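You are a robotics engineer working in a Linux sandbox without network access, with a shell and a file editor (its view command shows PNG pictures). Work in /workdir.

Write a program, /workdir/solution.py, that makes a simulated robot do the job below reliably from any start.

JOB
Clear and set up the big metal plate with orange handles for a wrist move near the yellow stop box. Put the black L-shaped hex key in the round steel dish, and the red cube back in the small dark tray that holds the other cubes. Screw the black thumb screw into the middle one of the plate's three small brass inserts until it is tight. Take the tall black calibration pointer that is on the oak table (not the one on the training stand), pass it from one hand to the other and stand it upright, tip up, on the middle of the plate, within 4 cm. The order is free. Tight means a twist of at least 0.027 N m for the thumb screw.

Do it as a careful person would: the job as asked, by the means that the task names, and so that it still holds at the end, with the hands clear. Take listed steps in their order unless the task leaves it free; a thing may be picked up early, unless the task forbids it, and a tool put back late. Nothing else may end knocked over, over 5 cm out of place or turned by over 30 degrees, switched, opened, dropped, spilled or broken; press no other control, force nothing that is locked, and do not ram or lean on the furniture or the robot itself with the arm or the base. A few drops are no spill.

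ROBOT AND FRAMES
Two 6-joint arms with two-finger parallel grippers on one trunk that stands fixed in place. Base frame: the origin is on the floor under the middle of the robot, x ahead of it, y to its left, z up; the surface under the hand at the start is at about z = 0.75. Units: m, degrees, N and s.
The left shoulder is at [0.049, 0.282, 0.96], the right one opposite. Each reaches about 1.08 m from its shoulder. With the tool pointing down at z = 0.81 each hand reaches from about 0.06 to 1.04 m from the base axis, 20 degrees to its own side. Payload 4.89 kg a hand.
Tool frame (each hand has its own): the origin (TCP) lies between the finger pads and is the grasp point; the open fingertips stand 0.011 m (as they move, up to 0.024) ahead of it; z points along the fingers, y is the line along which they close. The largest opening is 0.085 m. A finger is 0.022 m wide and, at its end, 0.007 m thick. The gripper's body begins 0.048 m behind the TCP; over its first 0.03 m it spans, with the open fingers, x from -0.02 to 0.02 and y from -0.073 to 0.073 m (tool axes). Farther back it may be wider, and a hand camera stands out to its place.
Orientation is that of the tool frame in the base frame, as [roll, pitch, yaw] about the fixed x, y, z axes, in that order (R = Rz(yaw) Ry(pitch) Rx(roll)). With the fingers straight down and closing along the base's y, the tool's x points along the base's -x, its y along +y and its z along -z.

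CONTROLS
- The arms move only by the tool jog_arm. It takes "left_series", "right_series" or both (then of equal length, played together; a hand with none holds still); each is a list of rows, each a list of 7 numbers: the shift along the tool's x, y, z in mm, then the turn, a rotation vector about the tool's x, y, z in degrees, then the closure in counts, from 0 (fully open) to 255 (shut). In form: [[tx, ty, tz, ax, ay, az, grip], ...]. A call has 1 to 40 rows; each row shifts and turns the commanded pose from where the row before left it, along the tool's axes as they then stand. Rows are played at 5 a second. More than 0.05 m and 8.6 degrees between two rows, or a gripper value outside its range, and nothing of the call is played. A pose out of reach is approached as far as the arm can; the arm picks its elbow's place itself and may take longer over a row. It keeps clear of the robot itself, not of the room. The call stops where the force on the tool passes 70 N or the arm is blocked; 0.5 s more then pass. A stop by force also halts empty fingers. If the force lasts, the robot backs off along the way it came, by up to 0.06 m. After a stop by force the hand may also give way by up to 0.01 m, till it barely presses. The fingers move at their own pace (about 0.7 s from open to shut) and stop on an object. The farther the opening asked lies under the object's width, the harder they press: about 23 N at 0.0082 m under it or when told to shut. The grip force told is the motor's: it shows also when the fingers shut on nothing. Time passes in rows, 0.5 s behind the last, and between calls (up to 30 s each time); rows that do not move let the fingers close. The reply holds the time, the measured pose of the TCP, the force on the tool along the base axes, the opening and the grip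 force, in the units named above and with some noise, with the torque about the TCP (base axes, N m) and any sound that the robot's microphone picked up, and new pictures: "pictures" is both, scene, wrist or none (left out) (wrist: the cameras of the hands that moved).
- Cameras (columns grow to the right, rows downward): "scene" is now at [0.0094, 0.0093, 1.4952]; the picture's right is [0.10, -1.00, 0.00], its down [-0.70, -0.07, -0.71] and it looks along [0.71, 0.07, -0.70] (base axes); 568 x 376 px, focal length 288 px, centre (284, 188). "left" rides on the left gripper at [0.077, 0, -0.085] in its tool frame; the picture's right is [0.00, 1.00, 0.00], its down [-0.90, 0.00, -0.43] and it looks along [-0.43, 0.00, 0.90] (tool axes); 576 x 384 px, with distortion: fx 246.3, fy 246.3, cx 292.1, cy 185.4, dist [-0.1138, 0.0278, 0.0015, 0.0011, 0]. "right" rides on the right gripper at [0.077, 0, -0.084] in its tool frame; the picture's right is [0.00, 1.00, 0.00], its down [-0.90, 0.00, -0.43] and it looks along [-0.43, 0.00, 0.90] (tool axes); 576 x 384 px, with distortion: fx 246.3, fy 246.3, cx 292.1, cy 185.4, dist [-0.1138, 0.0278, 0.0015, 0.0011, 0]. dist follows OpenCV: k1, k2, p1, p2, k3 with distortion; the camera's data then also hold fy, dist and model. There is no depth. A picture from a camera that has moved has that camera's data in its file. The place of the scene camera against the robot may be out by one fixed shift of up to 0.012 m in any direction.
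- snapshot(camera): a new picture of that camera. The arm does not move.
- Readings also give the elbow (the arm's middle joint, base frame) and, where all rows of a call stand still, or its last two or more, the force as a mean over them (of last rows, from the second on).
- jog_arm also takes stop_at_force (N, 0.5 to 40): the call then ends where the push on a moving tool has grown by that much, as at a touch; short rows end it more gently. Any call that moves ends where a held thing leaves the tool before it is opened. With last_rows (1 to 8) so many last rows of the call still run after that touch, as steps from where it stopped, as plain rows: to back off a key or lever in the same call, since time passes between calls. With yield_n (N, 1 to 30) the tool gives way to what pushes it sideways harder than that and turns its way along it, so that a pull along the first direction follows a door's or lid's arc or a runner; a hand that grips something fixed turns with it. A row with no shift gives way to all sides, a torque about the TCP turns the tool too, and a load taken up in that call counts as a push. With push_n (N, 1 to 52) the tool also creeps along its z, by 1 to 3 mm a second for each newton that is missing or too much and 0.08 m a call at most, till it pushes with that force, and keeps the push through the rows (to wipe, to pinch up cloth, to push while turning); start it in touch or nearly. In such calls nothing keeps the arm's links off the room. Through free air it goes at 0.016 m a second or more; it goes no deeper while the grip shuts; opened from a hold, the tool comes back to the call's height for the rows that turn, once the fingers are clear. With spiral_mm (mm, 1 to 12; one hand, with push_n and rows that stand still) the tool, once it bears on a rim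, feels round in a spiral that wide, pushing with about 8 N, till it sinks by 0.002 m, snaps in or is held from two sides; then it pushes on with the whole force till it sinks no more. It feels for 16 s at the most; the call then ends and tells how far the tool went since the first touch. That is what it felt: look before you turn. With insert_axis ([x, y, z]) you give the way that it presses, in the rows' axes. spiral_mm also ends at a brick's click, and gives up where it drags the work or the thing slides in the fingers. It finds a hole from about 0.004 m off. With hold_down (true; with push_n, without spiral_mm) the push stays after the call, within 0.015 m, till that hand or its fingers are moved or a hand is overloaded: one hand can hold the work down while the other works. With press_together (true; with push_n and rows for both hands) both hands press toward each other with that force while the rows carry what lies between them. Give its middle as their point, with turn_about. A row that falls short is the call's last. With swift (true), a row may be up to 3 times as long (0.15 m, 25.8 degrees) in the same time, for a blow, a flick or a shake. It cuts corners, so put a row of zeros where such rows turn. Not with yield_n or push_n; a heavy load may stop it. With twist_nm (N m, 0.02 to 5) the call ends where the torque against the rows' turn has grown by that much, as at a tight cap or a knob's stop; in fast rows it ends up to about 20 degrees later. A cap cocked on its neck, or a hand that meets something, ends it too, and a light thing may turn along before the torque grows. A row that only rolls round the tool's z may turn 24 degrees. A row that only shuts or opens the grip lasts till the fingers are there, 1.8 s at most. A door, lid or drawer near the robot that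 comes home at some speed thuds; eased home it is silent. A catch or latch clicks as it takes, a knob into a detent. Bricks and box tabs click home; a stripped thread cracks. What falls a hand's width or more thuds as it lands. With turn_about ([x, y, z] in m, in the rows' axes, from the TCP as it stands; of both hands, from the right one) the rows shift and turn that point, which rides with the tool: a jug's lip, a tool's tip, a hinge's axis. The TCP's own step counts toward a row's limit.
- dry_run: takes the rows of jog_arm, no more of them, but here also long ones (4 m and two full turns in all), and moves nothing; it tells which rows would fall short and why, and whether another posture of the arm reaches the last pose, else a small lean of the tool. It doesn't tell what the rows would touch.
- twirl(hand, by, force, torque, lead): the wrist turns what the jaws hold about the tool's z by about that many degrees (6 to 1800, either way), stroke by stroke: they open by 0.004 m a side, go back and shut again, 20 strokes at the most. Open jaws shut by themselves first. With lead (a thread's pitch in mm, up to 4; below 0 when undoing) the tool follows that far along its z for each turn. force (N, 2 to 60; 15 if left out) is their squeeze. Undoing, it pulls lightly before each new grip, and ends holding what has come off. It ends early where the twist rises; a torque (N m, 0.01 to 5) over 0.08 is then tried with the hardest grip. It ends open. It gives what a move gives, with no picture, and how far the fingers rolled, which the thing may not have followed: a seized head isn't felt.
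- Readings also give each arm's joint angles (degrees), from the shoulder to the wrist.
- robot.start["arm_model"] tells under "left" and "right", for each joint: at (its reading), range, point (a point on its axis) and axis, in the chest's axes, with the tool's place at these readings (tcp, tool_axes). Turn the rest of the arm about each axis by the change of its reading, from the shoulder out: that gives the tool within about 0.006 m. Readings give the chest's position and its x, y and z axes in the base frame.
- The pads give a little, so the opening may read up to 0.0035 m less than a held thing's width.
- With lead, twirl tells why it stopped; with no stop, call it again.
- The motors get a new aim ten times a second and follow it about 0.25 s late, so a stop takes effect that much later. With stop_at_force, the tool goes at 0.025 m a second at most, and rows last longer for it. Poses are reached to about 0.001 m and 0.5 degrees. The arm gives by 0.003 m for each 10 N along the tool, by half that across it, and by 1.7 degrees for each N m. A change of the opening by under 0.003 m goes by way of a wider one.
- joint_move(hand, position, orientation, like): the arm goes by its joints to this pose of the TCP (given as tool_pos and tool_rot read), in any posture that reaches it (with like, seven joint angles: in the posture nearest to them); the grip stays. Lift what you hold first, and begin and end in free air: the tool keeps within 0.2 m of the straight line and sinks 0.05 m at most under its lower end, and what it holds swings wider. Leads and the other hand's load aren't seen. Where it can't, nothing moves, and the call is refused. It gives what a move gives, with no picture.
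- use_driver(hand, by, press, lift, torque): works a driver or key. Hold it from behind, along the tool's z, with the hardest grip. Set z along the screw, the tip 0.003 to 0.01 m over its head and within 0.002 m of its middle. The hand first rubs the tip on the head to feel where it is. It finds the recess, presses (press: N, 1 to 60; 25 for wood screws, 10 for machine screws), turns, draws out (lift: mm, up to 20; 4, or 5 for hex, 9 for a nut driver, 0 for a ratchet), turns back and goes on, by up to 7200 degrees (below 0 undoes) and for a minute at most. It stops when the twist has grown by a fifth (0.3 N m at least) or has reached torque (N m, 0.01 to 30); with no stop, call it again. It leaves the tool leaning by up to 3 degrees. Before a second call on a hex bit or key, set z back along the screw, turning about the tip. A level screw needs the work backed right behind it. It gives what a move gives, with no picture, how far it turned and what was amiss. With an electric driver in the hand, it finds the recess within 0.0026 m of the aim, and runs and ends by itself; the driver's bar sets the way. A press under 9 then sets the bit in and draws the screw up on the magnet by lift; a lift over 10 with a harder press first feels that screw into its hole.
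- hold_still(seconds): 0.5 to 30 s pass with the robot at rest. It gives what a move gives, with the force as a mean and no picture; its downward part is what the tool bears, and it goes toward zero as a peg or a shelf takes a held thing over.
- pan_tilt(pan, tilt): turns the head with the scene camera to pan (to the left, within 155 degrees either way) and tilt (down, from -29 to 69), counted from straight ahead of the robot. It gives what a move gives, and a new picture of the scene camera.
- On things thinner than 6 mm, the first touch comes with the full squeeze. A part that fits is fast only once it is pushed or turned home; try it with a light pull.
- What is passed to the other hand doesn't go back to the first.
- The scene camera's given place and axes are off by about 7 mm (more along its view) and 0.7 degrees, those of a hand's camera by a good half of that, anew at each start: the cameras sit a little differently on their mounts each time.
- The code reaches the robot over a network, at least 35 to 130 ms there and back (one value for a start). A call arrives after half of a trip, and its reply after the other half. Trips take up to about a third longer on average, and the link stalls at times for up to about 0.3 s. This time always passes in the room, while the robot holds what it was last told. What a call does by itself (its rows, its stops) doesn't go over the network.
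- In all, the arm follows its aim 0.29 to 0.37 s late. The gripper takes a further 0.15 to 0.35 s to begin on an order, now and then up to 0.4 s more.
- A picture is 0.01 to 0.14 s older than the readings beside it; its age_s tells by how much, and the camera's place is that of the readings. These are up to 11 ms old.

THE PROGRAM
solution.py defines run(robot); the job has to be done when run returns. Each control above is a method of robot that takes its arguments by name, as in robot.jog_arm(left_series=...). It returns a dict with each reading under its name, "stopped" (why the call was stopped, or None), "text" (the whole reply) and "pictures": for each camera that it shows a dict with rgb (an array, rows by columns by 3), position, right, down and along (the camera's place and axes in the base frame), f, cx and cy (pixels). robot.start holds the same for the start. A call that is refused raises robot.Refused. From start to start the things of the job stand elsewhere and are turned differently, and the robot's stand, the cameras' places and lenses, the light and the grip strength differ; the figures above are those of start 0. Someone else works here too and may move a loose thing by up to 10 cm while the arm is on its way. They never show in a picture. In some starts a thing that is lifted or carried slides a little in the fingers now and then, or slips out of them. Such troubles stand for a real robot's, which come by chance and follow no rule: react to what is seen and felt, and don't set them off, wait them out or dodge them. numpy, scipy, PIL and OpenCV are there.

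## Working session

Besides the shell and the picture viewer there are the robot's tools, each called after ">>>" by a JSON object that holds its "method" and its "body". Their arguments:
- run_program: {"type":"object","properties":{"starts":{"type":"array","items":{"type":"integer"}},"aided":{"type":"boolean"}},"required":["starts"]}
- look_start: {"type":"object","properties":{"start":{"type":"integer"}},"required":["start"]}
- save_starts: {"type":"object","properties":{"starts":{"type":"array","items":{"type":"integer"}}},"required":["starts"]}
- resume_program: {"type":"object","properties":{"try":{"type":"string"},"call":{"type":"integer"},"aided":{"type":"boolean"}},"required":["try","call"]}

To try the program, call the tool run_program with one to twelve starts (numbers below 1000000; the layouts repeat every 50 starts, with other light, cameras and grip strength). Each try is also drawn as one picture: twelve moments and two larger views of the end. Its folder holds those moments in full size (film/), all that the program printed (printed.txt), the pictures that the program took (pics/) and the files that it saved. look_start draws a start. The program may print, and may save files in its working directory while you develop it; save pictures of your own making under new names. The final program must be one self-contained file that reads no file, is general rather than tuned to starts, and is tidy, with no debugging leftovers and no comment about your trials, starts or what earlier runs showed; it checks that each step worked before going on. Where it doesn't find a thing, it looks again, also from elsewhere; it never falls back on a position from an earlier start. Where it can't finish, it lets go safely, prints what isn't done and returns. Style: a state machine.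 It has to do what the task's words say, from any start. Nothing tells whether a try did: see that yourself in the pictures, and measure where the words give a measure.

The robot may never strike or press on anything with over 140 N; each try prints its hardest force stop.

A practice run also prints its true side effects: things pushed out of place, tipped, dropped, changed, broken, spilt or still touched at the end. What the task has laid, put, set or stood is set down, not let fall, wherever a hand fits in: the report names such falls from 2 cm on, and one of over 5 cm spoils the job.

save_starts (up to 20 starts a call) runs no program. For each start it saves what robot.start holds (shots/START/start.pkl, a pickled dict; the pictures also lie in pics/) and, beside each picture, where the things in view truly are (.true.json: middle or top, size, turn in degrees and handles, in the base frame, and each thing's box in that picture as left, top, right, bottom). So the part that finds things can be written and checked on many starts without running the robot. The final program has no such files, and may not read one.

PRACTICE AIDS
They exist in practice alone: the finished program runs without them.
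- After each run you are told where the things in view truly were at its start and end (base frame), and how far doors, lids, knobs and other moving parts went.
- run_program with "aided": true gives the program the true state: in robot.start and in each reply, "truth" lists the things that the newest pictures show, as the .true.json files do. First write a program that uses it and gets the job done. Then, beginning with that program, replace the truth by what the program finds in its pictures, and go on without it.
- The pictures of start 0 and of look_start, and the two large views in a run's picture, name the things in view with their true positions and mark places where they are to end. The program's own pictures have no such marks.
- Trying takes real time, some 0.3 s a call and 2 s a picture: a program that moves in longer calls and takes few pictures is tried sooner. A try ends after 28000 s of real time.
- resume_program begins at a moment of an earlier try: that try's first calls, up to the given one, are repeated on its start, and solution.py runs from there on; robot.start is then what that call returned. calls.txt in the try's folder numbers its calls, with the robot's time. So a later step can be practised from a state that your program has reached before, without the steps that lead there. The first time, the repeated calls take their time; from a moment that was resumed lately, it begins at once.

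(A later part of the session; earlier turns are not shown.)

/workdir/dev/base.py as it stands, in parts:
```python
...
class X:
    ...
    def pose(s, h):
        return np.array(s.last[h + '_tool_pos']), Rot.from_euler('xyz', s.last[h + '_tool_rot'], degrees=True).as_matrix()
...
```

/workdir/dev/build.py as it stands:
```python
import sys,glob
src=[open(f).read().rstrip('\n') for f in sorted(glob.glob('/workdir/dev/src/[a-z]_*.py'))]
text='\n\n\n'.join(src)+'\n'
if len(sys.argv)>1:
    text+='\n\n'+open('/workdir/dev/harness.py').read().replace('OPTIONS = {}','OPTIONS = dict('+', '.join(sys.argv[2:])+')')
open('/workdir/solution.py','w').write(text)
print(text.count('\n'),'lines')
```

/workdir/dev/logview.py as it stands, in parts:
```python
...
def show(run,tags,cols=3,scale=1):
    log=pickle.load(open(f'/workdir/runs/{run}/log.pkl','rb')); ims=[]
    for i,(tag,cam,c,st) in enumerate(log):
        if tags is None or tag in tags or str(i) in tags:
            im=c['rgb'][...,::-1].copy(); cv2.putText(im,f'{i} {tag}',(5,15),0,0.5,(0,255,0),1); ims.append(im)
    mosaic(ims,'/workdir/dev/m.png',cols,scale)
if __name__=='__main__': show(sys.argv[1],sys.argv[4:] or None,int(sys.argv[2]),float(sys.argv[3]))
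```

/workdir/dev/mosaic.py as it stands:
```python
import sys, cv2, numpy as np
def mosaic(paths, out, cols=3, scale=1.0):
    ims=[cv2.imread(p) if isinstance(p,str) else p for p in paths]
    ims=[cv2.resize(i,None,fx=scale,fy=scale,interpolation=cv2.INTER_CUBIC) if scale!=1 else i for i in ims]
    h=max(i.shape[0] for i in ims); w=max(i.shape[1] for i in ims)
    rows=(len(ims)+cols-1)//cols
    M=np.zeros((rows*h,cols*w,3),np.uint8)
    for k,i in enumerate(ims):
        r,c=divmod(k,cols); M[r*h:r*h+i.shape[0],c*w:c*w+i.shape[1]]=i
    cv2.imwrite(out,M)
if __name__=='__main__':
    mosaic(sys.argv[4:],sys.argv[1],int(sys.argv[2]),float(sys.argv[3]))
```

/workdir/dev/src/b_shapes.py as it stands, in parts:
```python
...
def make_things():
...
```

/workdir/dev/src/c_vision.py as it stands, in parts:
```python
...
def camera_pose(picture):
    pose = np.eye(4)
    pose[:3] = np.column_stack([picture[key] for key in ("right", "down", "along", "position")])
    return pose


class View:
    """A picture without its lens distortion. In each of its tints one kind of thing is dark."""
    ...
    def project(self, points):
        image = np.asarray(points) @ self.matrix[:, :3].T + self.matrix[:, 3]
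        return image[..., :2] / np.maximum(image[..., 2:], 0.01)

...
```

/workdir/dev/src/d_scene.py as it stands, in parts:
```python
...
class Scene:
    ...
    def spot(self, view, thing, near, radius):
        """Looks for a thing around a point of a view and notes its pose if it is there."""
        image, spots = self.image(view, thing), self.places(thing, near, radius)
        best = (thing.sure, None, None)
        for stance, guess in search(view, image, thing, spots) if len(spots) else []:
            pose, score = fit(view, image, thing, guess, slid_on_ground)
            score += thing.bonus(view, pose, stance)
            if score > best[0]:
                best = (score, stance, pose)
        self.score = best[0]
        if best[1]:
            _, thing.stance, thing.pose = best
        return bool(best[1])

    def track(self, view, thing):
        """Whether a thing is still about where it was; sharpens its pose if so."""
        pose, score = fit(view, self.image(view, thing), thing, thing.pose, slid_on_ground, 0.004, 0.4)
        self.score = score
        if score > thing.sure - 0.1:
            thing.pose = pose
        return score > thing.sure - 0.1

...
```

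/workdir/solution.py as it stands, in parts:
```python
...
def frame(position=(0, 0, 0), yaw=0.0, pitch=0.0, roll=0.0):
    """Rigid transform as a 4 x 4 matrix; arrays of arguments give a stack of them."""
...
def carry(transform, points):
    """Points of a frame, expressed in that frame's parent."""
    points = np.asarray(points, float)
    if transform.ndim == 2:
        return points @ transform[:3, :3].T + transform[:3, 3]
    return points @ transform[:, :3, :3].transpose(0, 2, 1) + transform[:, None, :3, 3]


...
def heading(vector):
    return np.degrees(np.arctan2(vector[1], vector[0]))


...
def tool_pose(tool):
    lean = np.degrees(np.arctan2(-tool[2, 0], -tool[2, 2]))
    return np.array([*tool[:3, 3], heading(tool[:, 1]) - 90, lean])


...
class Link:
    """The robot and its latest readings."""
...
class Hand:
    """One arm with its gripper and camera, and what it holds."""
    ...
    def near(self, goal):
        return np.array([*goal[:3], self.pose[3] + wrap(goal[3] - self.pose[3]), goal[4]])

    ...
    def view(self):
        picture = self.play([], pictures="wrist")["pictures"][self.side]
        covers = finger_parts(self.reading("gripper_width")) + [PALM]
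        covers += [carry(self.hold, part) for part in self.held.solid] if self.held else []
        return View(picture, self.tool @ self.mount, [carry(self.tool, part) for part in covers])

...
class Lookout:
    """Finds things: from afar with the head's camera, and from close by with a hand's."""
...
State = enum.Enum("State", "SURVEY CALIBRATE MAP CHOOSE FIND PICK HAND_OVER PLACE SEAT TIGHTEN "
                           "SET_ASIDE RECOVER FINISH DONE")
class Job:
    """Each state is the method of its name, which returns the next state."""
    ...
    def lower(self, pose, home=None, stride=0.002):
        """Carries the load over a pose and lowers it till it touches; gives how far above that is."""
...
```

View /workdir/start0/pics/000_scene.png

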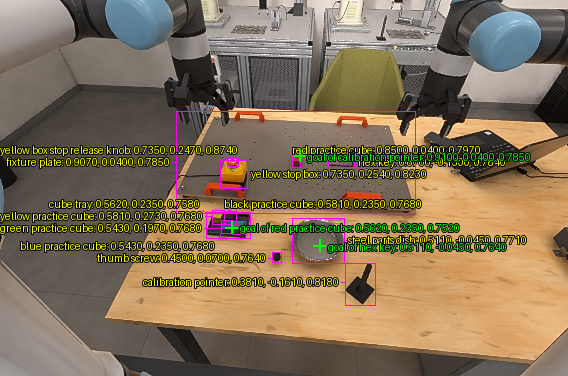

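```bash
cd /workdir; cat > dev/harness.py <<'EOF'
# ---- development harness
import pickle, time, traceback
OPTIONS = {}
NAMES={'plate':'fixture plate','dish':'steel parts dish','tray':'cube tray','hex key':'hex key','red cube':'red practice cube','thumb screw':'thumb screw','pointer':'calibration pointer'}
np.set_printoptions(precision=4,suppress=True,linewidth=200)
def run(robot):
    out=open('log.txt','w'); PICS=[]; G={'truth':[], 'state':'', 'job':None, 'dropped':{}}
    def log(*a):
        J=G['job']; t=J.link.readings.get('t',0) if J else 0
        print(f'{t:7.1f}',*a,file=out,flush=True)
    def true(thing):
        for t in G['truth']:
            if t['name']==NAMES[thing.name] and 'centre' in t: return np.array(t['centre'])
    def err(thing):
        c=true(thing)
        if c is None or thing.pose is None: return f'true {c}'
        pts=np.vstack(thing.solid) if thing.name not in('plate','dish') else np.zeros((1,3))
        if thing.name=='tray': pts=thing.solid[0]
        e=carry(thing.pose,(pts.min(0)+pts.max(0))/2)
        return f'at {e} yaw {heading(thing.pose[:,1])-90:.0f} {thing.stance} err {((e-c)*1000).round(1)}'
    call=Link.call
    def logged_call(self,control,**a):
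        r=call(self,control,**a)
        if r.get('pictures'):
            G['truth']=r.get('truth') or []
            for cam,c in r['pictures'].items():
                PICS.append((G['state'],cam,c,{k:v for k,v in r.items() if k!='pictures'}))
        side=a.get('hand') or ('left' if 'left_series' in a else 'right')
        rows=len(a.get(side+'_series',[])); opts={k:v for k,v in a.items() if 'series' not in k and k not in('pictures','insert_axis')}
        T=frame(r[side+'_tool_pos'],*r[side+'_tool_rot'][::-1])
        log('   ',control,side[0],rows,opts or '',tool_pose(T),'w',r[side+'_gripper_width'],'F',r[side+'_force'],('STOP '+str(r['stopped'])) if r.get('stopped') else '',f'pic#{len(PICS)-1}' if r.get('pictures') else '', ('SOUND '+str(r['sound'])) if r.get('sound') else '')
        if control=='twirl' or 'spiral_mm' in a or 'twist_nm' in a: log('      TEXT',[l for l in r['text'].split('\n') if not l.startswith(('left_','right_','chest','head','truth'))])
        return r
    Link.call=logged_call
    def watch(name):
        f=getattr(Scene,name)
        def g(self,view,thing,*a):
            t0=time.process_time(); ok=f(self,view,thing,*a)
            log(' ',name,thing.name,'OK' if ok else 'NO',f'{SCORE[0]:.2f}',err(thing),f'cpu {time.process_time()-t0:.1f}')
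            if PICS: PICS[-1][3].setdefault('fits',[]).append((thing.name,ok,None if thing.pose is None else thing.pose.copy(),thing.stance,view.pose.copy(),[np.array(c) for c in view.covers]))
            SCORE[0]=0
            return ok
        setattr(Scene,name,g)
    SCORE=[0]; f0=fit
    def fit2(*a,**k):
        r=f0(*a,**k); SCORE[0]=max(SCORE[0],r[1]); return r
    globals()['fit']=fit2
    watch('spot'); watch('track')
    for st in State:
        n=st.name.lower()
        if hasattr(Job,n):
            def wrapstate(f,n=n):
                def g(self):
                    G['state']=n+' '+self.thing.name; log('STATE',n.upper(),self.thing.name)
                    try: return f(self)
                    except Setback as s: log('SETBACK',n,s); raise
                return g
            setattr(Job,n,wrapstate(getattr(Job,n)))
    def trace(cls,n):
        f=getattr(cls,n)
        def g(self,*a,**k):
            r=f(self,*a,**k); log(' ',n,'->',r); return r
        setattr(cls,n,g)
    for n in ('lower','comes_loose','resists_turning','knob_height'):
        if hasattr(Job,n): trace(Job,n)
    cal=Lookout.calibrate
    def cal2(self):
        cal(self); log('  calibrated: plate',self.scene.plate.position,heading(self.scene.plate.pose[:,0]),'insert',self.scene.insert,[t.get('top',t.get('centre')) for t in G['truth'] if 'middle threaded' in t['name']])
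    Lookout.calibrate=cal2
    lh=Job.locate_home
    def lh2(self):
        lh(self)
        if self.thing is self.scene.cube: log('  slots',[(round(float(c),2),s.tolist()) for c,s in self.slots])
    Job.locate_home=lh2
    travel=Hand.travel
    def travel2(self,goal,*a,**k):
        t=self.held
        if t and t.name in OPTIONS.get('drop',()) and G['dropped'].get(t.name,0)==OPTIONS.get('at',0) :
            G['dropped'][t.name]=99; log('INDUCED DROP',t.name)
            mid=self.pose+OPTIONS.get('share',0.3)*(self.near(goal)-self.pose); mid[2]=max(self.pose[2],goal[2]); travel(self,mid,*a,**k)
            self.link.call('jog_arm',pictures='none',**{self.side+'_series':[[0]*6+[0]]*3}); self.link.call('jog_arm',pictures='none',**{self.side+'_series':[[0]*6+[255]]*5})
        elif t: G['dropped'][t.name]=G['dropped'].get(t.name,0)+1
        return travel(self,goal,*a,**k)
    Hand.travel=travel2
    J=G['job']=Job(robot)
    if 'only' in OPTIONS:
        J.todo=[t for t in J.todo if t.name in OPTIONS['only']]; J.to_check=[t for t in J.to_check if t in J.todo]
    if OPTIONS.get('notwirl'):
        def tighten(self): self.todo.remove(self.thing); return State.CHOOSE
        Job.tighten=tighten
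    try: J.run()
    except Exception:
        log(traceback.format_exc()); print(traceback.format_exc()[-600:])
    finally:
        log('END cpu',time.process_time())
        for e in PICS: e[2]['rgb']=cv2.imencode('.png',e[2]['rgb'])[1]
        pickle.dump(PICS,open('log.pkl','wb'))
EOF
python3 - <<'EOF'
import re
p='/workdir/dev/src/d_scene.py'; s=open(p).read()
s=s.replace("        self.score = best[0]\n","").replace("        self.score = score\n","")
open(p,'w').write(s)
EOF
python3 dev/build.py dev notwirl=1; python3 -c "
import ast;ast.parse(open('/workdir/solution.py').read())"; python3 -c "
import pickle;s=pickle.load(open('/workdir/shots/0/start.pkl','rb'));print(s.keys())"; sed -n 1,12p runs/010*/calls.txt | cut -c1-200; ls runs
```

```text
1567 lines
dict_keys(['stopped', 'text', 't', 'left_tool_pos', 'left_tool_rot', 'left_force', 'left_torque', 'left_gripper_width', 'left_finger_force', 'left_joint angles', 'left_elbow', 'right_tool_pos', 'right_tool_rot', 'right_force', 'right_torque', 'right_gripper_width', 'right_finger_force', 'right_joint angles', 'right_elbow', 'chest position', 'chest axes', 'head pan, tilt', 'pictures', 'arm_model'])
1 2.9 s jog_arm
2 6.0 s jog_arm
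3 7.2 s pan_tilt
4 12.2 s jog_arm
5 12.3 s dry_run
6 16.4 s jog_arm
7 16.6 s dry_run
8 20.7 s jog_arm
9 20.9 s dry_run
10 25.0 s jog_arm
11 25.1 s dry_run
12 29.5 s jog_arm
002_start0
003_start0
004_start0
005_start0
006_start1
006_start2
006_start3
006_start4
006_start6
006_start7
006_start8
006_start9
007_start1
007_start8
008_start0
009_start0
009_start10
009_start11
009_start12
009_start13
009_start14
009_start15
009_start5
010_start0
```

>>> {"method": "run_program", "body": {"starts": [0,1], "aided": true}}

```text
start 0: the program ran to its end; ended at 591 s after 288 calls; force stops 0; side effects: none; picture: runs/011_start0/film.png
truly, at the start (base frame, m): hex key middle [0.87, -0.13, 0.784], turned -90.0 degrees; parts dish top [0.511, -0.045, 0.764], turned -87.0 degrees; red practice cube middle [0.85, 0.04, 0.797], turned -90.0 degrees; cube tray top [0.562, 0.235, 0.752], turned -90.0 degrees; calibration pointer middle [0.381, -0.161, 0.818], turned -130.0 degrees; fixture plate middle [0.907, 0.04, 0.785], turned -90.0 degrees; yellow box stop release knob middle [0.735, 0.247, 0.874], turned to -0.0 degrees (shut 0.0, open 40.0); yellow stop box middle [0.735, 0.254, 0.823], turned -90.0 degrees; black practice cube middle [0.581, 0.235, 0.768], turned -89.0 degrees; yellow practice cube middle [0.581, 0.273, 0.768], turned -91.0 degrees; blue practice cube middle [0.543, 0.235, 0.768], turned -90.0 degrees; green practice cube middle [0.543, 0.197, 0.768], turned -88.0 degrees; cube tray middle [0.562, 0.235, 0.758], turned -90.0 degrees; thumb screw middle [0.45, 0.07, 0.764], turned -90.0 degrees; steel parts dish middle [0.511, -0.045, 0.771], turned -87.0 degrees
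truly, at the end (base frame, m): hex key middle [0.507, -0.051, 0.766], turned -117.0 degrees; parts dish top [0.511, -0.051, 0.764], turned -93.0 degrees; red practice cube middle [0.581, 0.195, 0.768], turned -91.0 degrees; cube tray top [0.562, 0.235, 0.752], turned -90.0 degrees; calibration pointer middle [0.907, 0.038, 0.85], turned -169.0 degrees; fixture plate middle [0.907, 0.04, 0.785], turned -90.0 degrees; turntable power switch middle [0.352, -0.8, 0.823], turned to 0.0 degrees (shut 0.0, open 60.0); turntable mode switch middle [0.352, -0.855, 0.823], turned to 0.0 degrees (shut 0.0, open 60.0)
truly, parts that move: yellow box stop release knob turns from 0 (shut) to 40 (open) degrees: -0 at the start, -0 to -0 on the way, -0 at the end; yellow box stop button slides from 0 (shut) to 5 (open) mm: -0 at the start, -0 to -0 on the way, -0 at the end; mouse wheel turns from 0 (shut) to 360 (open) degrees: -0 at the start, -0 to -0 on the way, -0 at the end; turntable power switch turns from 0 (shut) to 60 (open) degrees: 0 at the start, 0 to 0 on the way, 0 at the end; turntable mode switch turns from 0 (shut) to 60 (open) degrees: 0 at the start, 0 to 0 on the way, 0 at the end
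PICK: the red cube slipped out of the left hand
HAND_OVER: the right hand fell short: out of reach
HAND_OVER: the right hand fell short: out of reach
All done.

start 1: the program ran to its end; ended at 606 s after 294 calls; force stops 0; side effects: stop box was pushed out of place; stop cord was pushed out of place; picture: runs/011_start1/film.png
truly, at the start (base frame, m): hex key middle [0.87, -0.13, 0.784], turned -90.0 degrees; parts dish top [0.463, -0.125, 0.764], turned -84.0 degrees; red practice cube middle [0.85, 0.04, 0.797], turned -90.0 degrees; cube tray top [0.562, 0.235, 0.752], turned -90.0 degrees; calibration pointer middle [0.317, -0.061, 0.818], turned -116.0 degrees; fixture plate middle [0.907, 0.04, 0.785], turned -90.0 degrees; yellow box stop release knob middle [0.735, 0.247, 0.874], turned to -0.0 degrees (shut 0.0, open 40.0); blue practice cube middle [0.543, 0.235, 0.768], turned -90.0 degrees; green practice cube middle [0.543, 0.197, 0.768], turned -88.0 degrees; black practice cube middle [0.581, 0.235, 0.768], turned -89.0 degrees; yellow practice cube middle [0.581, 0.273, 0.768], turned -91.0 degrees; cube tray middle [0.562, 0.235, 0.758], turned -90.0 degrees; steel parts dish middle [0.463, -0.125, 0.771], turned -84.0 degrees; yellow stop box middle [0.735, 0.254, 0.823], turned -90.0 degrees; thumb screw middle [0.45, 0.07, 0.764], turned -90.0 degrees
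truly, at the end (base frame, m): hex key middle [0.87, -0.13, 0.784], turned -90.0 degrees; parts dish top [0.463, -0.125, 0.764], turned -84.0 degrees; red practice cube middle [0.541, 0.276, 0.768], turned -90.0 degrees; cube tray top [0.562, 0.234, 0.752], turned -90.0 degrees; calibration pointer middle [0.9, 0.034, 0.85], turned -136.0 degrees; fixture plate middle [0.907, 0.04, 0.785], turned -90.0 degrees; turntable power switch middle [0.352, -0.8, 0.823], turned to 0.0 degrees (shut 0.0, open 60.0); turntable mode switch middle [0.352, -0.855, 0.823], turned to 0.0 degrees (shut 0.0, open 60.0)
truly, parts that move: yellow box stop release knob turns from 0 (shut) to 40 (open) degrees: -0 at the start, -0 to -0 on the way, -0 at the end; yellow box stop button slides from 0 (shut) to 5 (open) mm: -0 at the start, -0 to -0 on the way, -0 at the end; turntable power switch turns from 0 (shut) to 60 (open) degrees: 0 at the start, 0 to 0 on the way, 0 at the end; turntable mode switch turns from 0 (shut) to 60 (open) degrees: 0 at the start, 0 to 0 on the way, 0 at the end
PICK: the hex key is no longer where it was
PICK: the hex key is no longer where it was
PLACE: the red cube came down on something
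SET_ASIDE: the hex key slipped out of the left hand
PICK: no room to take the hex key
PICK: no room to take the hex key
PICK: no room to take the hex key
PICK: no room to take the hex key
Not done: hex key
```

```bash
cd /workdir; grep -v "jog_arm" runs/011_start1/log.txt | cut -c1-220 | head -150
```

```text
    0.0 STATE SURVEY plate
    7.5     pan_tilt r 0 {'pan': 0, 'tilt': 50} [ 0.3824 -0.521   1.1005  0.     -0.    ] w 0.0851 F [0.1, -0.2, 0.5]  pic#0 
    7.5   spot plate OK 0.81 at [0.9138 0.0429 0.75  ] yaw -0 upright err [  6.8   2.9 -35. ] cpu 1.9
    7.5 STATE CALIBRATE plate
   80.9   calibrated: plate [0.907  0.0394 0.7497] -0.11931351239735159 insert [ 0.7289 -0.0232  0.7817] [[0.729, -0.023, 0.778]]
   80.9 STATE MAP plate
   80.9   spot tray OK 0.85 at [0.562  0.2339 0.7577] yaw -179 upright err [ 0.  -1.1 -0.3] cpu 0.3
   80.9   spot pointer OK 0.98 at [ 0.3174 -0.0614  0.8182] yaw 64 upright err [ 0.4 -0.4  0.2] cpu 1.2
   80.9   spot dish OK 0.80 at [ 0.4615 -0.1249  0.7497] yaw 4 upright err [ -1.5   0.1 -21.3] cpu 0.0
   80.9   spot red cube OK 0.86 at [0.849  0.04   0.7967] yaw 2 upright err [-1.   0.  -0.3] cpu 0.2
   80.9   spot thumb screw OK 0.98 at [0.4487 0.0693 0.7642] yaw -0 upright err [-1.3 -0.7  0.2] cpu 0.6
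   80.9   spot hex key NO 0.51 true [ 0.87  -0.13   0.784] cpu 1.0
   89.1   spot pointer OK 0.99 at [ 0.3168 -0.0608  0.8182] yaw -26 upright err [-0.2  0.2  0.2] cpu 0.6
   92.7   spot dish OK 0.99 at [ 0.463  -0.1251  0.7497] yaw -1 upright err [ -0.   -0.1 -21.3] cpu 0.0
  103.0   spot tray OK 0.97 at [0.5619 0.2351 0.7577] yaw -0 upright err [-0.1  0.1 -0.3] cpu 0.2
  106.7   spot thumb screw OK 0.98 at [0.4501 0.0702 0.7642] yaw 2 upright err [0.1 0.2 0.2] cpu 0.1
  112.2   spot red cube OK 0.88 at [0.8498 0.0404 0.7967] yaw -269 upright err [-0.2  0.4 -0.3] cpu 0.1
  120.1     pan_tilt r 0 {'pan': 0, 'tilt': 50} [ 0.3807 -0.5209  1.1005  0.2002  0.1   ] w 0.0851 F [0.0, 0.3, 0.8]  pic#18 
  120.1   spot hex key NO 0.49 true [ 0.87  -0.13   0.784] cpu 1.3
  125.3   spot hex key NO 0.37 true [ 0.87  -0.13   0.784] cpu 0.3
  129.0   spot hex key NO 0.37 true [ 0.87  -0.13   0.784] cpu 0.8
  133.4   spot hex key NO 0.35 true [ 0.87  -0.13   0.784] cpu 0.5
  143.7   spot hex key NO 0.51 true None cpu 0.8
  147.8   spot hex key OK 0.72 at [0.7625 0.3949 0.7842] yaw -80 flipped err [-107.5  524.9    0.2] cpu 0.6
  151.6   spot hex key OK 0.71 true None cpu 0.5
  154.9   spot hex key OK 0.67 at [0.737  0.3438 0.7842] yaw 88 flipped err [-133.   473.8    0.2] cpu 0.4
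  154.9 STATE CHOOSE hex key
  154.9 STATE FIND hex key
  160.1   spot dish OK 0.98 at [ 0.4626 -0.1245  0.7497] yaw 1 upright err [ -0.4   0.5 -21.3] cpu 0.0
  164.7   spot hex key OK 0.71 at [0.7373 0.3462 0.7842] yaw 88 flipped err [-132.7  476.2    0.2] cpu 0.3
  164.7 STATE PICK hex key
  168.6   track hex key OK 0.78 true None cpu 0.0
  174.5   track hex key OK 0.69 true None cpu 0.0
  178.6   track hex key OK 0.54 true None cpu 0.0
  188.4 STATE PLACE hex key
  188.4 STATE SET_ASIDE hex key
  200.1   lower -> 0.03859999993702834
  204.5 STATE FIND hex key
  208.1   spot dish OK 0.98 at [ 0.463  -0.1248  0.7497] yaw -0 upright err [  0.    0.2 -21.3] cpu 0.0
  212.1   spot hex key OK 0.72 at [0.5983 0.0818 0.7522] yaw -86 upright err [-271.7  211.8  -31.8] cpu 0.7
  215.4   spot hex key OK 0.66 at [0.5977 0.0686 0.7522] yaw -85 upright err [-272.3  198.6  -31.8] cpu 0.7
  215.4 STATE PICK hex key
  220.1   track hex key NO 0.50 at [0.5977 0.0686 0.7522] yaw -85 upright err [-272.3  198.6  -31.8] cpu 0.0
  220.1 SETBACK pick the hex key is no longer where it was
  220.1 STATE RECOVER hex key
  221.2 STATE CHOOSE hex key
  221.2 STATE FIND hex key
  225.0   spot dish OK 0.98 at [ 0.463  -0.1249  0.7497] yaw -1 upright err [  0.    0.1 -21.3] cpu 0.0
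  229.2   spot hex key OK 0.66 at [0.5974 0.0718 0.7522] yaw -86 upright err [-272.6  201.8  -31.8] cpu 0.6
  229.2 STATE PICK hex key
  233.8   track hex key NO 0.46 at [0.5974 0.0718 0.7522] yaw -86 upright err [-272.6  201.8  -31.8] cpu 0.0
  233.8 SETBACK pick the hex key is no longer where it was
  233.8 STATE RECOVER hex key
  235.0 STATE CHOOSE hex key
  235.0 STATE FIND red cube
  238.4   spot tray OK 0.96 at [0.5621 0.2353 0.7577] yaw -180 upright err [ 0.1  0.3 -0.3] cpu 0.2
  238.4   slots [(1.3, [-0.0215, -0.0405]), (0.53, [-0.0215, 0.0]), (0.05, [-0.0215, 0.0405]), (0.06, [0.0215, -0.0405]), (1.46, [0.0215, 0.0]), (0.68, [0.0215, 0.0405])]
  243.6   spot red cube OK 0.87 at [0.8493 0.0402 0.7967] yaw 0 upright err [-0.7  0.2 -0.3] cpu 0.1
  243.6 STATE PICK red cube
  250.3   track red cube OK 0.93 at [0.8505 0.0399 0.7967] yaw -0 upright err [ 0.5 -0.1 -0.3] cpu 0.0
  256.3   track red cube OK 0.90 at [0.8507 0.0401 0.7967] yaw -0 upright err [ 0.7  0.1 -0.3] cpu 0.0
  260.6   track red cube OK 0.87 at [0.8509 0.0399 0.7967] yaw 0 upright err [ 0.9 -0.1 -0.3] cpu 0.0
  270.3 STATE PLACE red cube
  275.0   track tray OK 0.75 at [0.562  0.2351 0.7577] yaw -180 upright err [ 0.   0.1 -0.3] cpu 0.0
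  284.0   track tray OK 0.72 at [0.5621 0.2352 0.7577] yaw -180 upright err [ 0.1  0.2 -0.3] cpu 0.0
  289.9   lower -> 0.01579400409891807
  289.9 SETBACK place the red cube came down on something
  289.9 STATE RECOVER red cube
  294.2   spot tray OK 0.95 at [0.5623 0.2345 0.7577] yaw -0 upright err [ 0.3  0.5 -0.3] cpu 0.2
  294.2   slots [(0.68, [-0.0215, -0.0405]), (1.41, [-0.0215, 0.0]), (0.06, [-0.0215, 0.0405]), (0.05, [0.0215, -0.0405]), (0.54, [0.0215, 0.0]), (1.29, [0.0215, 0.0405])]
  294.2 STATE PLACE red cube
  297.6   track tray OK 0.96 at [0.5629 0.2337 0.7577] yaw -0 upright err [ 0.9 -0.3 -0.3] cpu 0.0
  306.7   track tray OK 0.79 at [0.563  0.2339 0.7577] yaw 0 upright err [ 1.  -0.1 -0.3] cpu 0.0
  314.1   lower -> 9.400409891824335e-05
  318.7 STATE FIND red cube
  321.6   spot tray OK 0.94 at [0.5617 0.2346 0.7577] yaw 0 upright err [-0.3  0.6 -0.3] cpu 0.2
  321.6   slots [(0.67, [-0.0215, -0.0405]), (1.41, [-0.0215, 0.0]), (1.06, [-0.0215, 0.0405]), (0.05, [0.0215, -0.0405]), (0.54, [0.0215, 0.0]), (1.29, [0.0215, 0.0405])]
  324.5   spot red cube OK 0.81 at [0.5405 0.2761 0.7677] yaw -1 upright err [-0.5  0.1 -0.3] cpu 0.0
  324.5 STATE CHOOSE red cube
  324.5 STATE FIND pointer
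  328.7   spot pointer OK 0.98 at [ 0.3165 -0.061   0.8182] yaw 64 upright err [-0.5 -0.   0.2] cpu 0.6
  328.7 STATE PICK pointer
  334.4   track pointer OK 0.93 at [ 0.3163 -0.0616  0.8182] yaw 64 upright err [-0.7 -0.6  0.2] cpu 0.0
  340.3   track pointer OK 0.89 at [ 0.3165 -0.0615  0.8182] yaw 64 upright err [-0.5 -0.5  0.2] cpu 0.0
  344.7   track pointer OK 0.76 at [ 0.3169 -0.0609  0.8182] yaw 64 upright err [-0.1  0.1  0.2] cpu 0.0
  356.6 STATE HAND_OVER pointer
  390.0 STATE PLACE pointer
  402.1   lower -> 0.020406888045393257
  406.4 STATE FIND pointer
  409.2   spot pointer OK 0.96 at [0.9003 0.0342 0.8502] yaw 44 upright err [0.3 0.2 0.2] cpu 0.5
  409.2 STATE CHOOSE pointer
  409.2 STATE FIND thumb screw
  416.0   spot thumb screw OK 0.99 at [0.4498 0.0701 0.7642] yaw 1 upright err [-0.2  0.1  0.2] cpu 0.1
  416.0 STATE PICK thumb screw
  426.4   track thumb screw OK 0.98 at [0.4499 0.0701 0.7642] yaw 1 upright err [-0.1  0.1  0.2] cpu 0.0
  432.3   track thumb screw OK 0.97 at [0.45   0.0701 0.7642] yaw 4 upright err [-0.   0.1  0.2] cpu 0.0
  436.6   track thumb screw OK 0.97 at [0.4501 0.0701 0.7642] yaw 6 upright err [0.1 0.1 0.2] cpu 0.0
  448.7 STATE SEAT thumb screw
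  465.7   lower -> -0.00011755847629557614
  483.2       TEXT ['t: 483.2', "left joints allow a turn about the tool's z of: [150.0, -190.0]", 'the left tool went since the first touch: [-0.0003, 0.0009, 0.0]']
  495.3 STATE CHOOSE thumb screw
  495.3 STATE FIND hex key
  500.1   spot dish OK 0.98 at [ 0.463  -0.1248  0.7497] yaw 1 upright err [ -0.    0.2 -21.3] cpu 0.0
  504.2   spot hex key OK 0.70 at [ 0.6302 -0.0284  0.7522] yaw -191 upright err [-239.8  101.6  -31.8] cpu 0.5
  508.0   spot hex key OK 0.72 at [0.6079 0.0733 0.7522] yaw -84 upright err [-262.1  203.3  -31.8] cpu 0.4
  511.1   spot hex key OK 0.78 at [0.6158 0.2695 0.7522] yaw 72 flipped err [-254.2  399.5  -31.8] cpu 0.9
  515.2   spot hex key OK 0.80 at [0.675  0.3725 0.7842] yaw -106 flipped err [-195.   502.5    0.2] cpu 0.5
  518.8   spot hex key OK 0.82 at [0.677  0.3782 0.7842] yaw -107 upright err [-193.   508.2    0.2] cpu 0.4
  518.8 STATE PICK hex key
  522.4   track hex key OK 0.77 at [0.6753 0.373  0.7842] yaw -106 upright err [-194.7  503.     0.2] cpu 0.0
  528.3   track hex key OK 0.72 at [0.6739 0.3689 0.7842] yaw -106 upright err [-196.1  498.9    0.2] cpu 0.0
  532.4   track hex key OK 0.66 at [0.6732 0.3651 0.7842] yaw -106 upright err [-196.8  495.1    0.2] cpu 0.0
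  547.0 STATE PLACE hex key
  547.0 STATE SET_ASIDE hex key
  552.3     hold_still r 0 {'seconds': 2} [ 0.3803 -0.5196  1.1017 -0.1    -0.2   ] w 0.085 F [-0.1, 0.3, 0.1]   
  552.3 SETBACK set_aside the hex key slipped out of the left hand
  552.3 STATE RECOVER hex key
  552.3 STATE CHOOSE hex key
  552.3 STATE FIND hex key
  556.4   spot dish OK 0.99 at [ 0.4629 -0.1252  0.7497] yaw 0 upright err [ -0.1  -0.2 -21.3] cpu 0.0
  560.4   spot hex key OK 0.71 at [0.6504 0.3194 0.7522] yaw -122 flipped err [-219.6  449.4  -31.8] cpu 0.5
  563.6   spot hex key OK 0.73 at [0.6184 0.3186 0.7522] yaw 59 flipped err [-251.6  448.6  -31.8] cpu 0.5
  563.6 STATE PICK hex key
  563.6 SETBACK pick no room to take the hex key
  563.6 STATE RECOVER hex key
  563.6 STATE CHOOSE hex key
  563.6 STATE FIND hex key
  568.8   spot dish OK 0.98 at [ 0.4629 -0.1251  0.7497] yaw 3 upright err [ -0.1  -0.1 -21.3] cpu 0.0
  573.0   spot hex key OK 0.76 at [0.6232 0.3214 0.7522] yaw 58 flipped err [-246.8  451.4  -31.8] cpu 0.4
  573.0 STATE PICK hex key
  573.0 SETBACK pick no room to take the hex key
  573.0 STATE RECOVER hex key
  573.0 STATE CHOOSE hex key
  573.0 STATE FIND hex key
  577.8   spot dish OK 0.98 at [ 0.463  -0.1251  0.7497] yaw 1 upright err [  0.   -0.1 -21.3] cpu 0.0
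  581.7   spot hex key OK 0.75 at [0.6211 0.3245 0.7522] yaw 58 flipped err [-248.9  454.5  -31.8] cpu 0.4
  581.7 STATE PICK hex key
  581.7 SETBACK pick no room to take the hex key
  581.7 STATE RECOVER hex key
  581.7 STATE CHOOSE hex key
  581.7 STATE FIND hex key
  586.2   spot dish OK 0.98 at [ 0.4628 -0.125   0.7497] yaw 0 upright err [ -0.2  -0.  -21.3] cpu 0.0
  590.4   spot hex key OK 0.77 at [0.6531 0.3063 0.7522] yaw -123 flipped err [-216.9  436.3  -31.8] cpu 0.4
  590.4 STATE PICK hex key
  590.4 SETBACK pick no room to take the hex key
  590.4 STATE RECOVER hex key
  590.4 STATE CHOOSE hex key
  590.4 STATE FIND red cube
  593.5   spot tray OK 0.81 at [0.562  0.2343 0.7577] yaw -180 upright err [ 0.   0.3 -0.3] cpu 0.2
  593.5   slots [(1.25, [-0.0215, -0.0405]), (0.57, [-0.0215, 0.0]), (0.05, [-0.0215, 0.0405]), (1.07, [0.0215, -0.0405]), (1.45, [0.0215, 0.0]), (0.69, [0.0215, 0.0405])]
```

View /workdir/runs/011_start1/film.png

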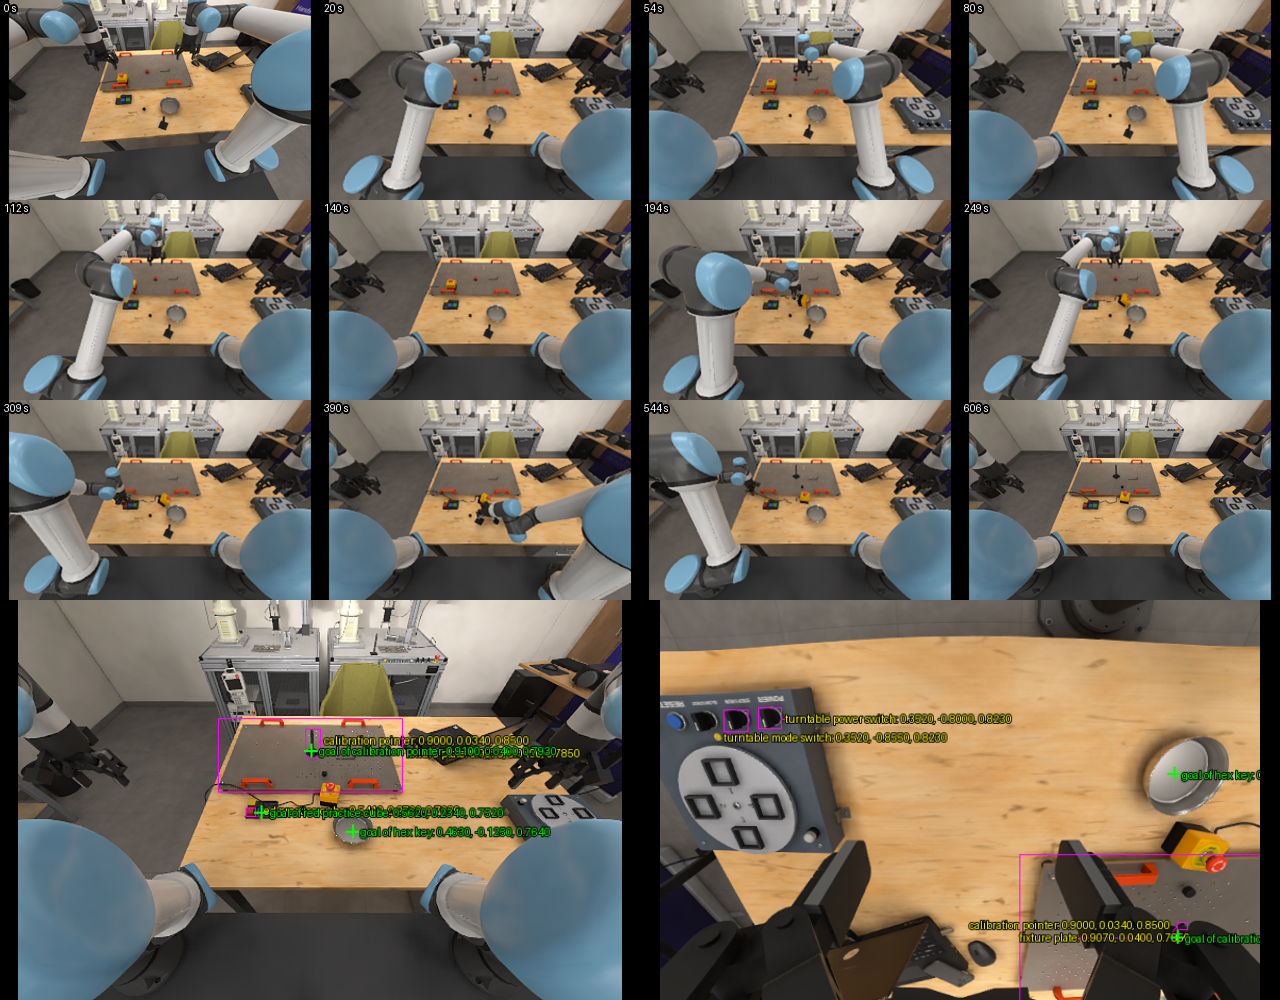

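```bash
cd /workdir; cat > dev/lv.py <<'EOF'
"""lv.py run cols scale idx|tag ... : shows logged pictures with the fitted outlines"""
import pickle,sys,glob,time
exec('\n'.join(open(f).read() for f in sorted(glob.glob('/workdir/dev/src/[a-d]_*.py'))))
from mosaic import mosaic
THINGS={t.name:t for t in make_things()}
NAMES={'plate':'fixture plate','dish':'steel parts dish','tray':'cube tray','hex key':'hex key','red cube':'red practice cube','thumb screw':'thumb screw','pointer':'calibration pointer'}
def load(run):
    L=pickle.load(open(glob.glob(f'/workdir/runs/{run}*/log.pkl')[0] if '_' not in run else f'/workdir/runs/{run}/log.pkl','rb'))
    for e in L: e[2]['rgb']=cv2.imdecode(e[2]['rgb'],1)
    return L
def view(e):
    f=e[3].get('fits')
    return View(e[2],f[-1][4],f[-1][5]) if f else View(e[2],camera_pose(e[2]))
def bgr(v): return np.ascontiguousarray(v.rgb[...,::-1].clip(0,255).astype(np.uint8))
def draw(v,im,parts,col):
    for p in parts: cv2.polylines(im,[cv2.convexHull(np.round(v.project(p)*16).astype(np.int32))],True,col,1,cv2.LINE_AA,4)
def picture(i,e,outline=True):
    v=view(e); im=bgr(v)
    for name,ok,pose,*_ in e[3].get('fits',[]):
        if pose is not None and outline: draw(v,im,[carry(pose,p) for p in THINGS[name].seen],(0,255,0) if ok else (0,0,255))
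    cv2.putText(im,f'{i} {e[0]} {e[3]["t"]}',(5,15),0,0.5,(0,255,255),1); return im
if __name__=='__main__':
    a=sys.argv; L=load(a[1]); sel=a[4:]
    mosaic([picture(i,e,'raw' not in sel) for i,e in enumerate(L) if not sel or str(i) in sel or any(s in e[0] for s in sel)],'/workdir/dev/m.png',int(a[2]),float(a[3]))
EOF
cd dev; grep -n "pic#" ../runs/011_start1/log.txt | awk '{print $2,$NF}' | sed -n 18,30p | tr '\n' ' '; python3 lv.py 011_start1 3 0.9 0 17 18 19 20 21 22 23 24
```

```text
112.2 pic#17 120.1 pic#18 125.3 pic#19 129.0 pic#20 133.4 pic#21 143.7 pic#22 147.8 pic#23 151.6 pic#24 154.9 pic#25 160.1 pic#26 164.7 pic#27 168.6 pic#28 174.5 pic#29 
```

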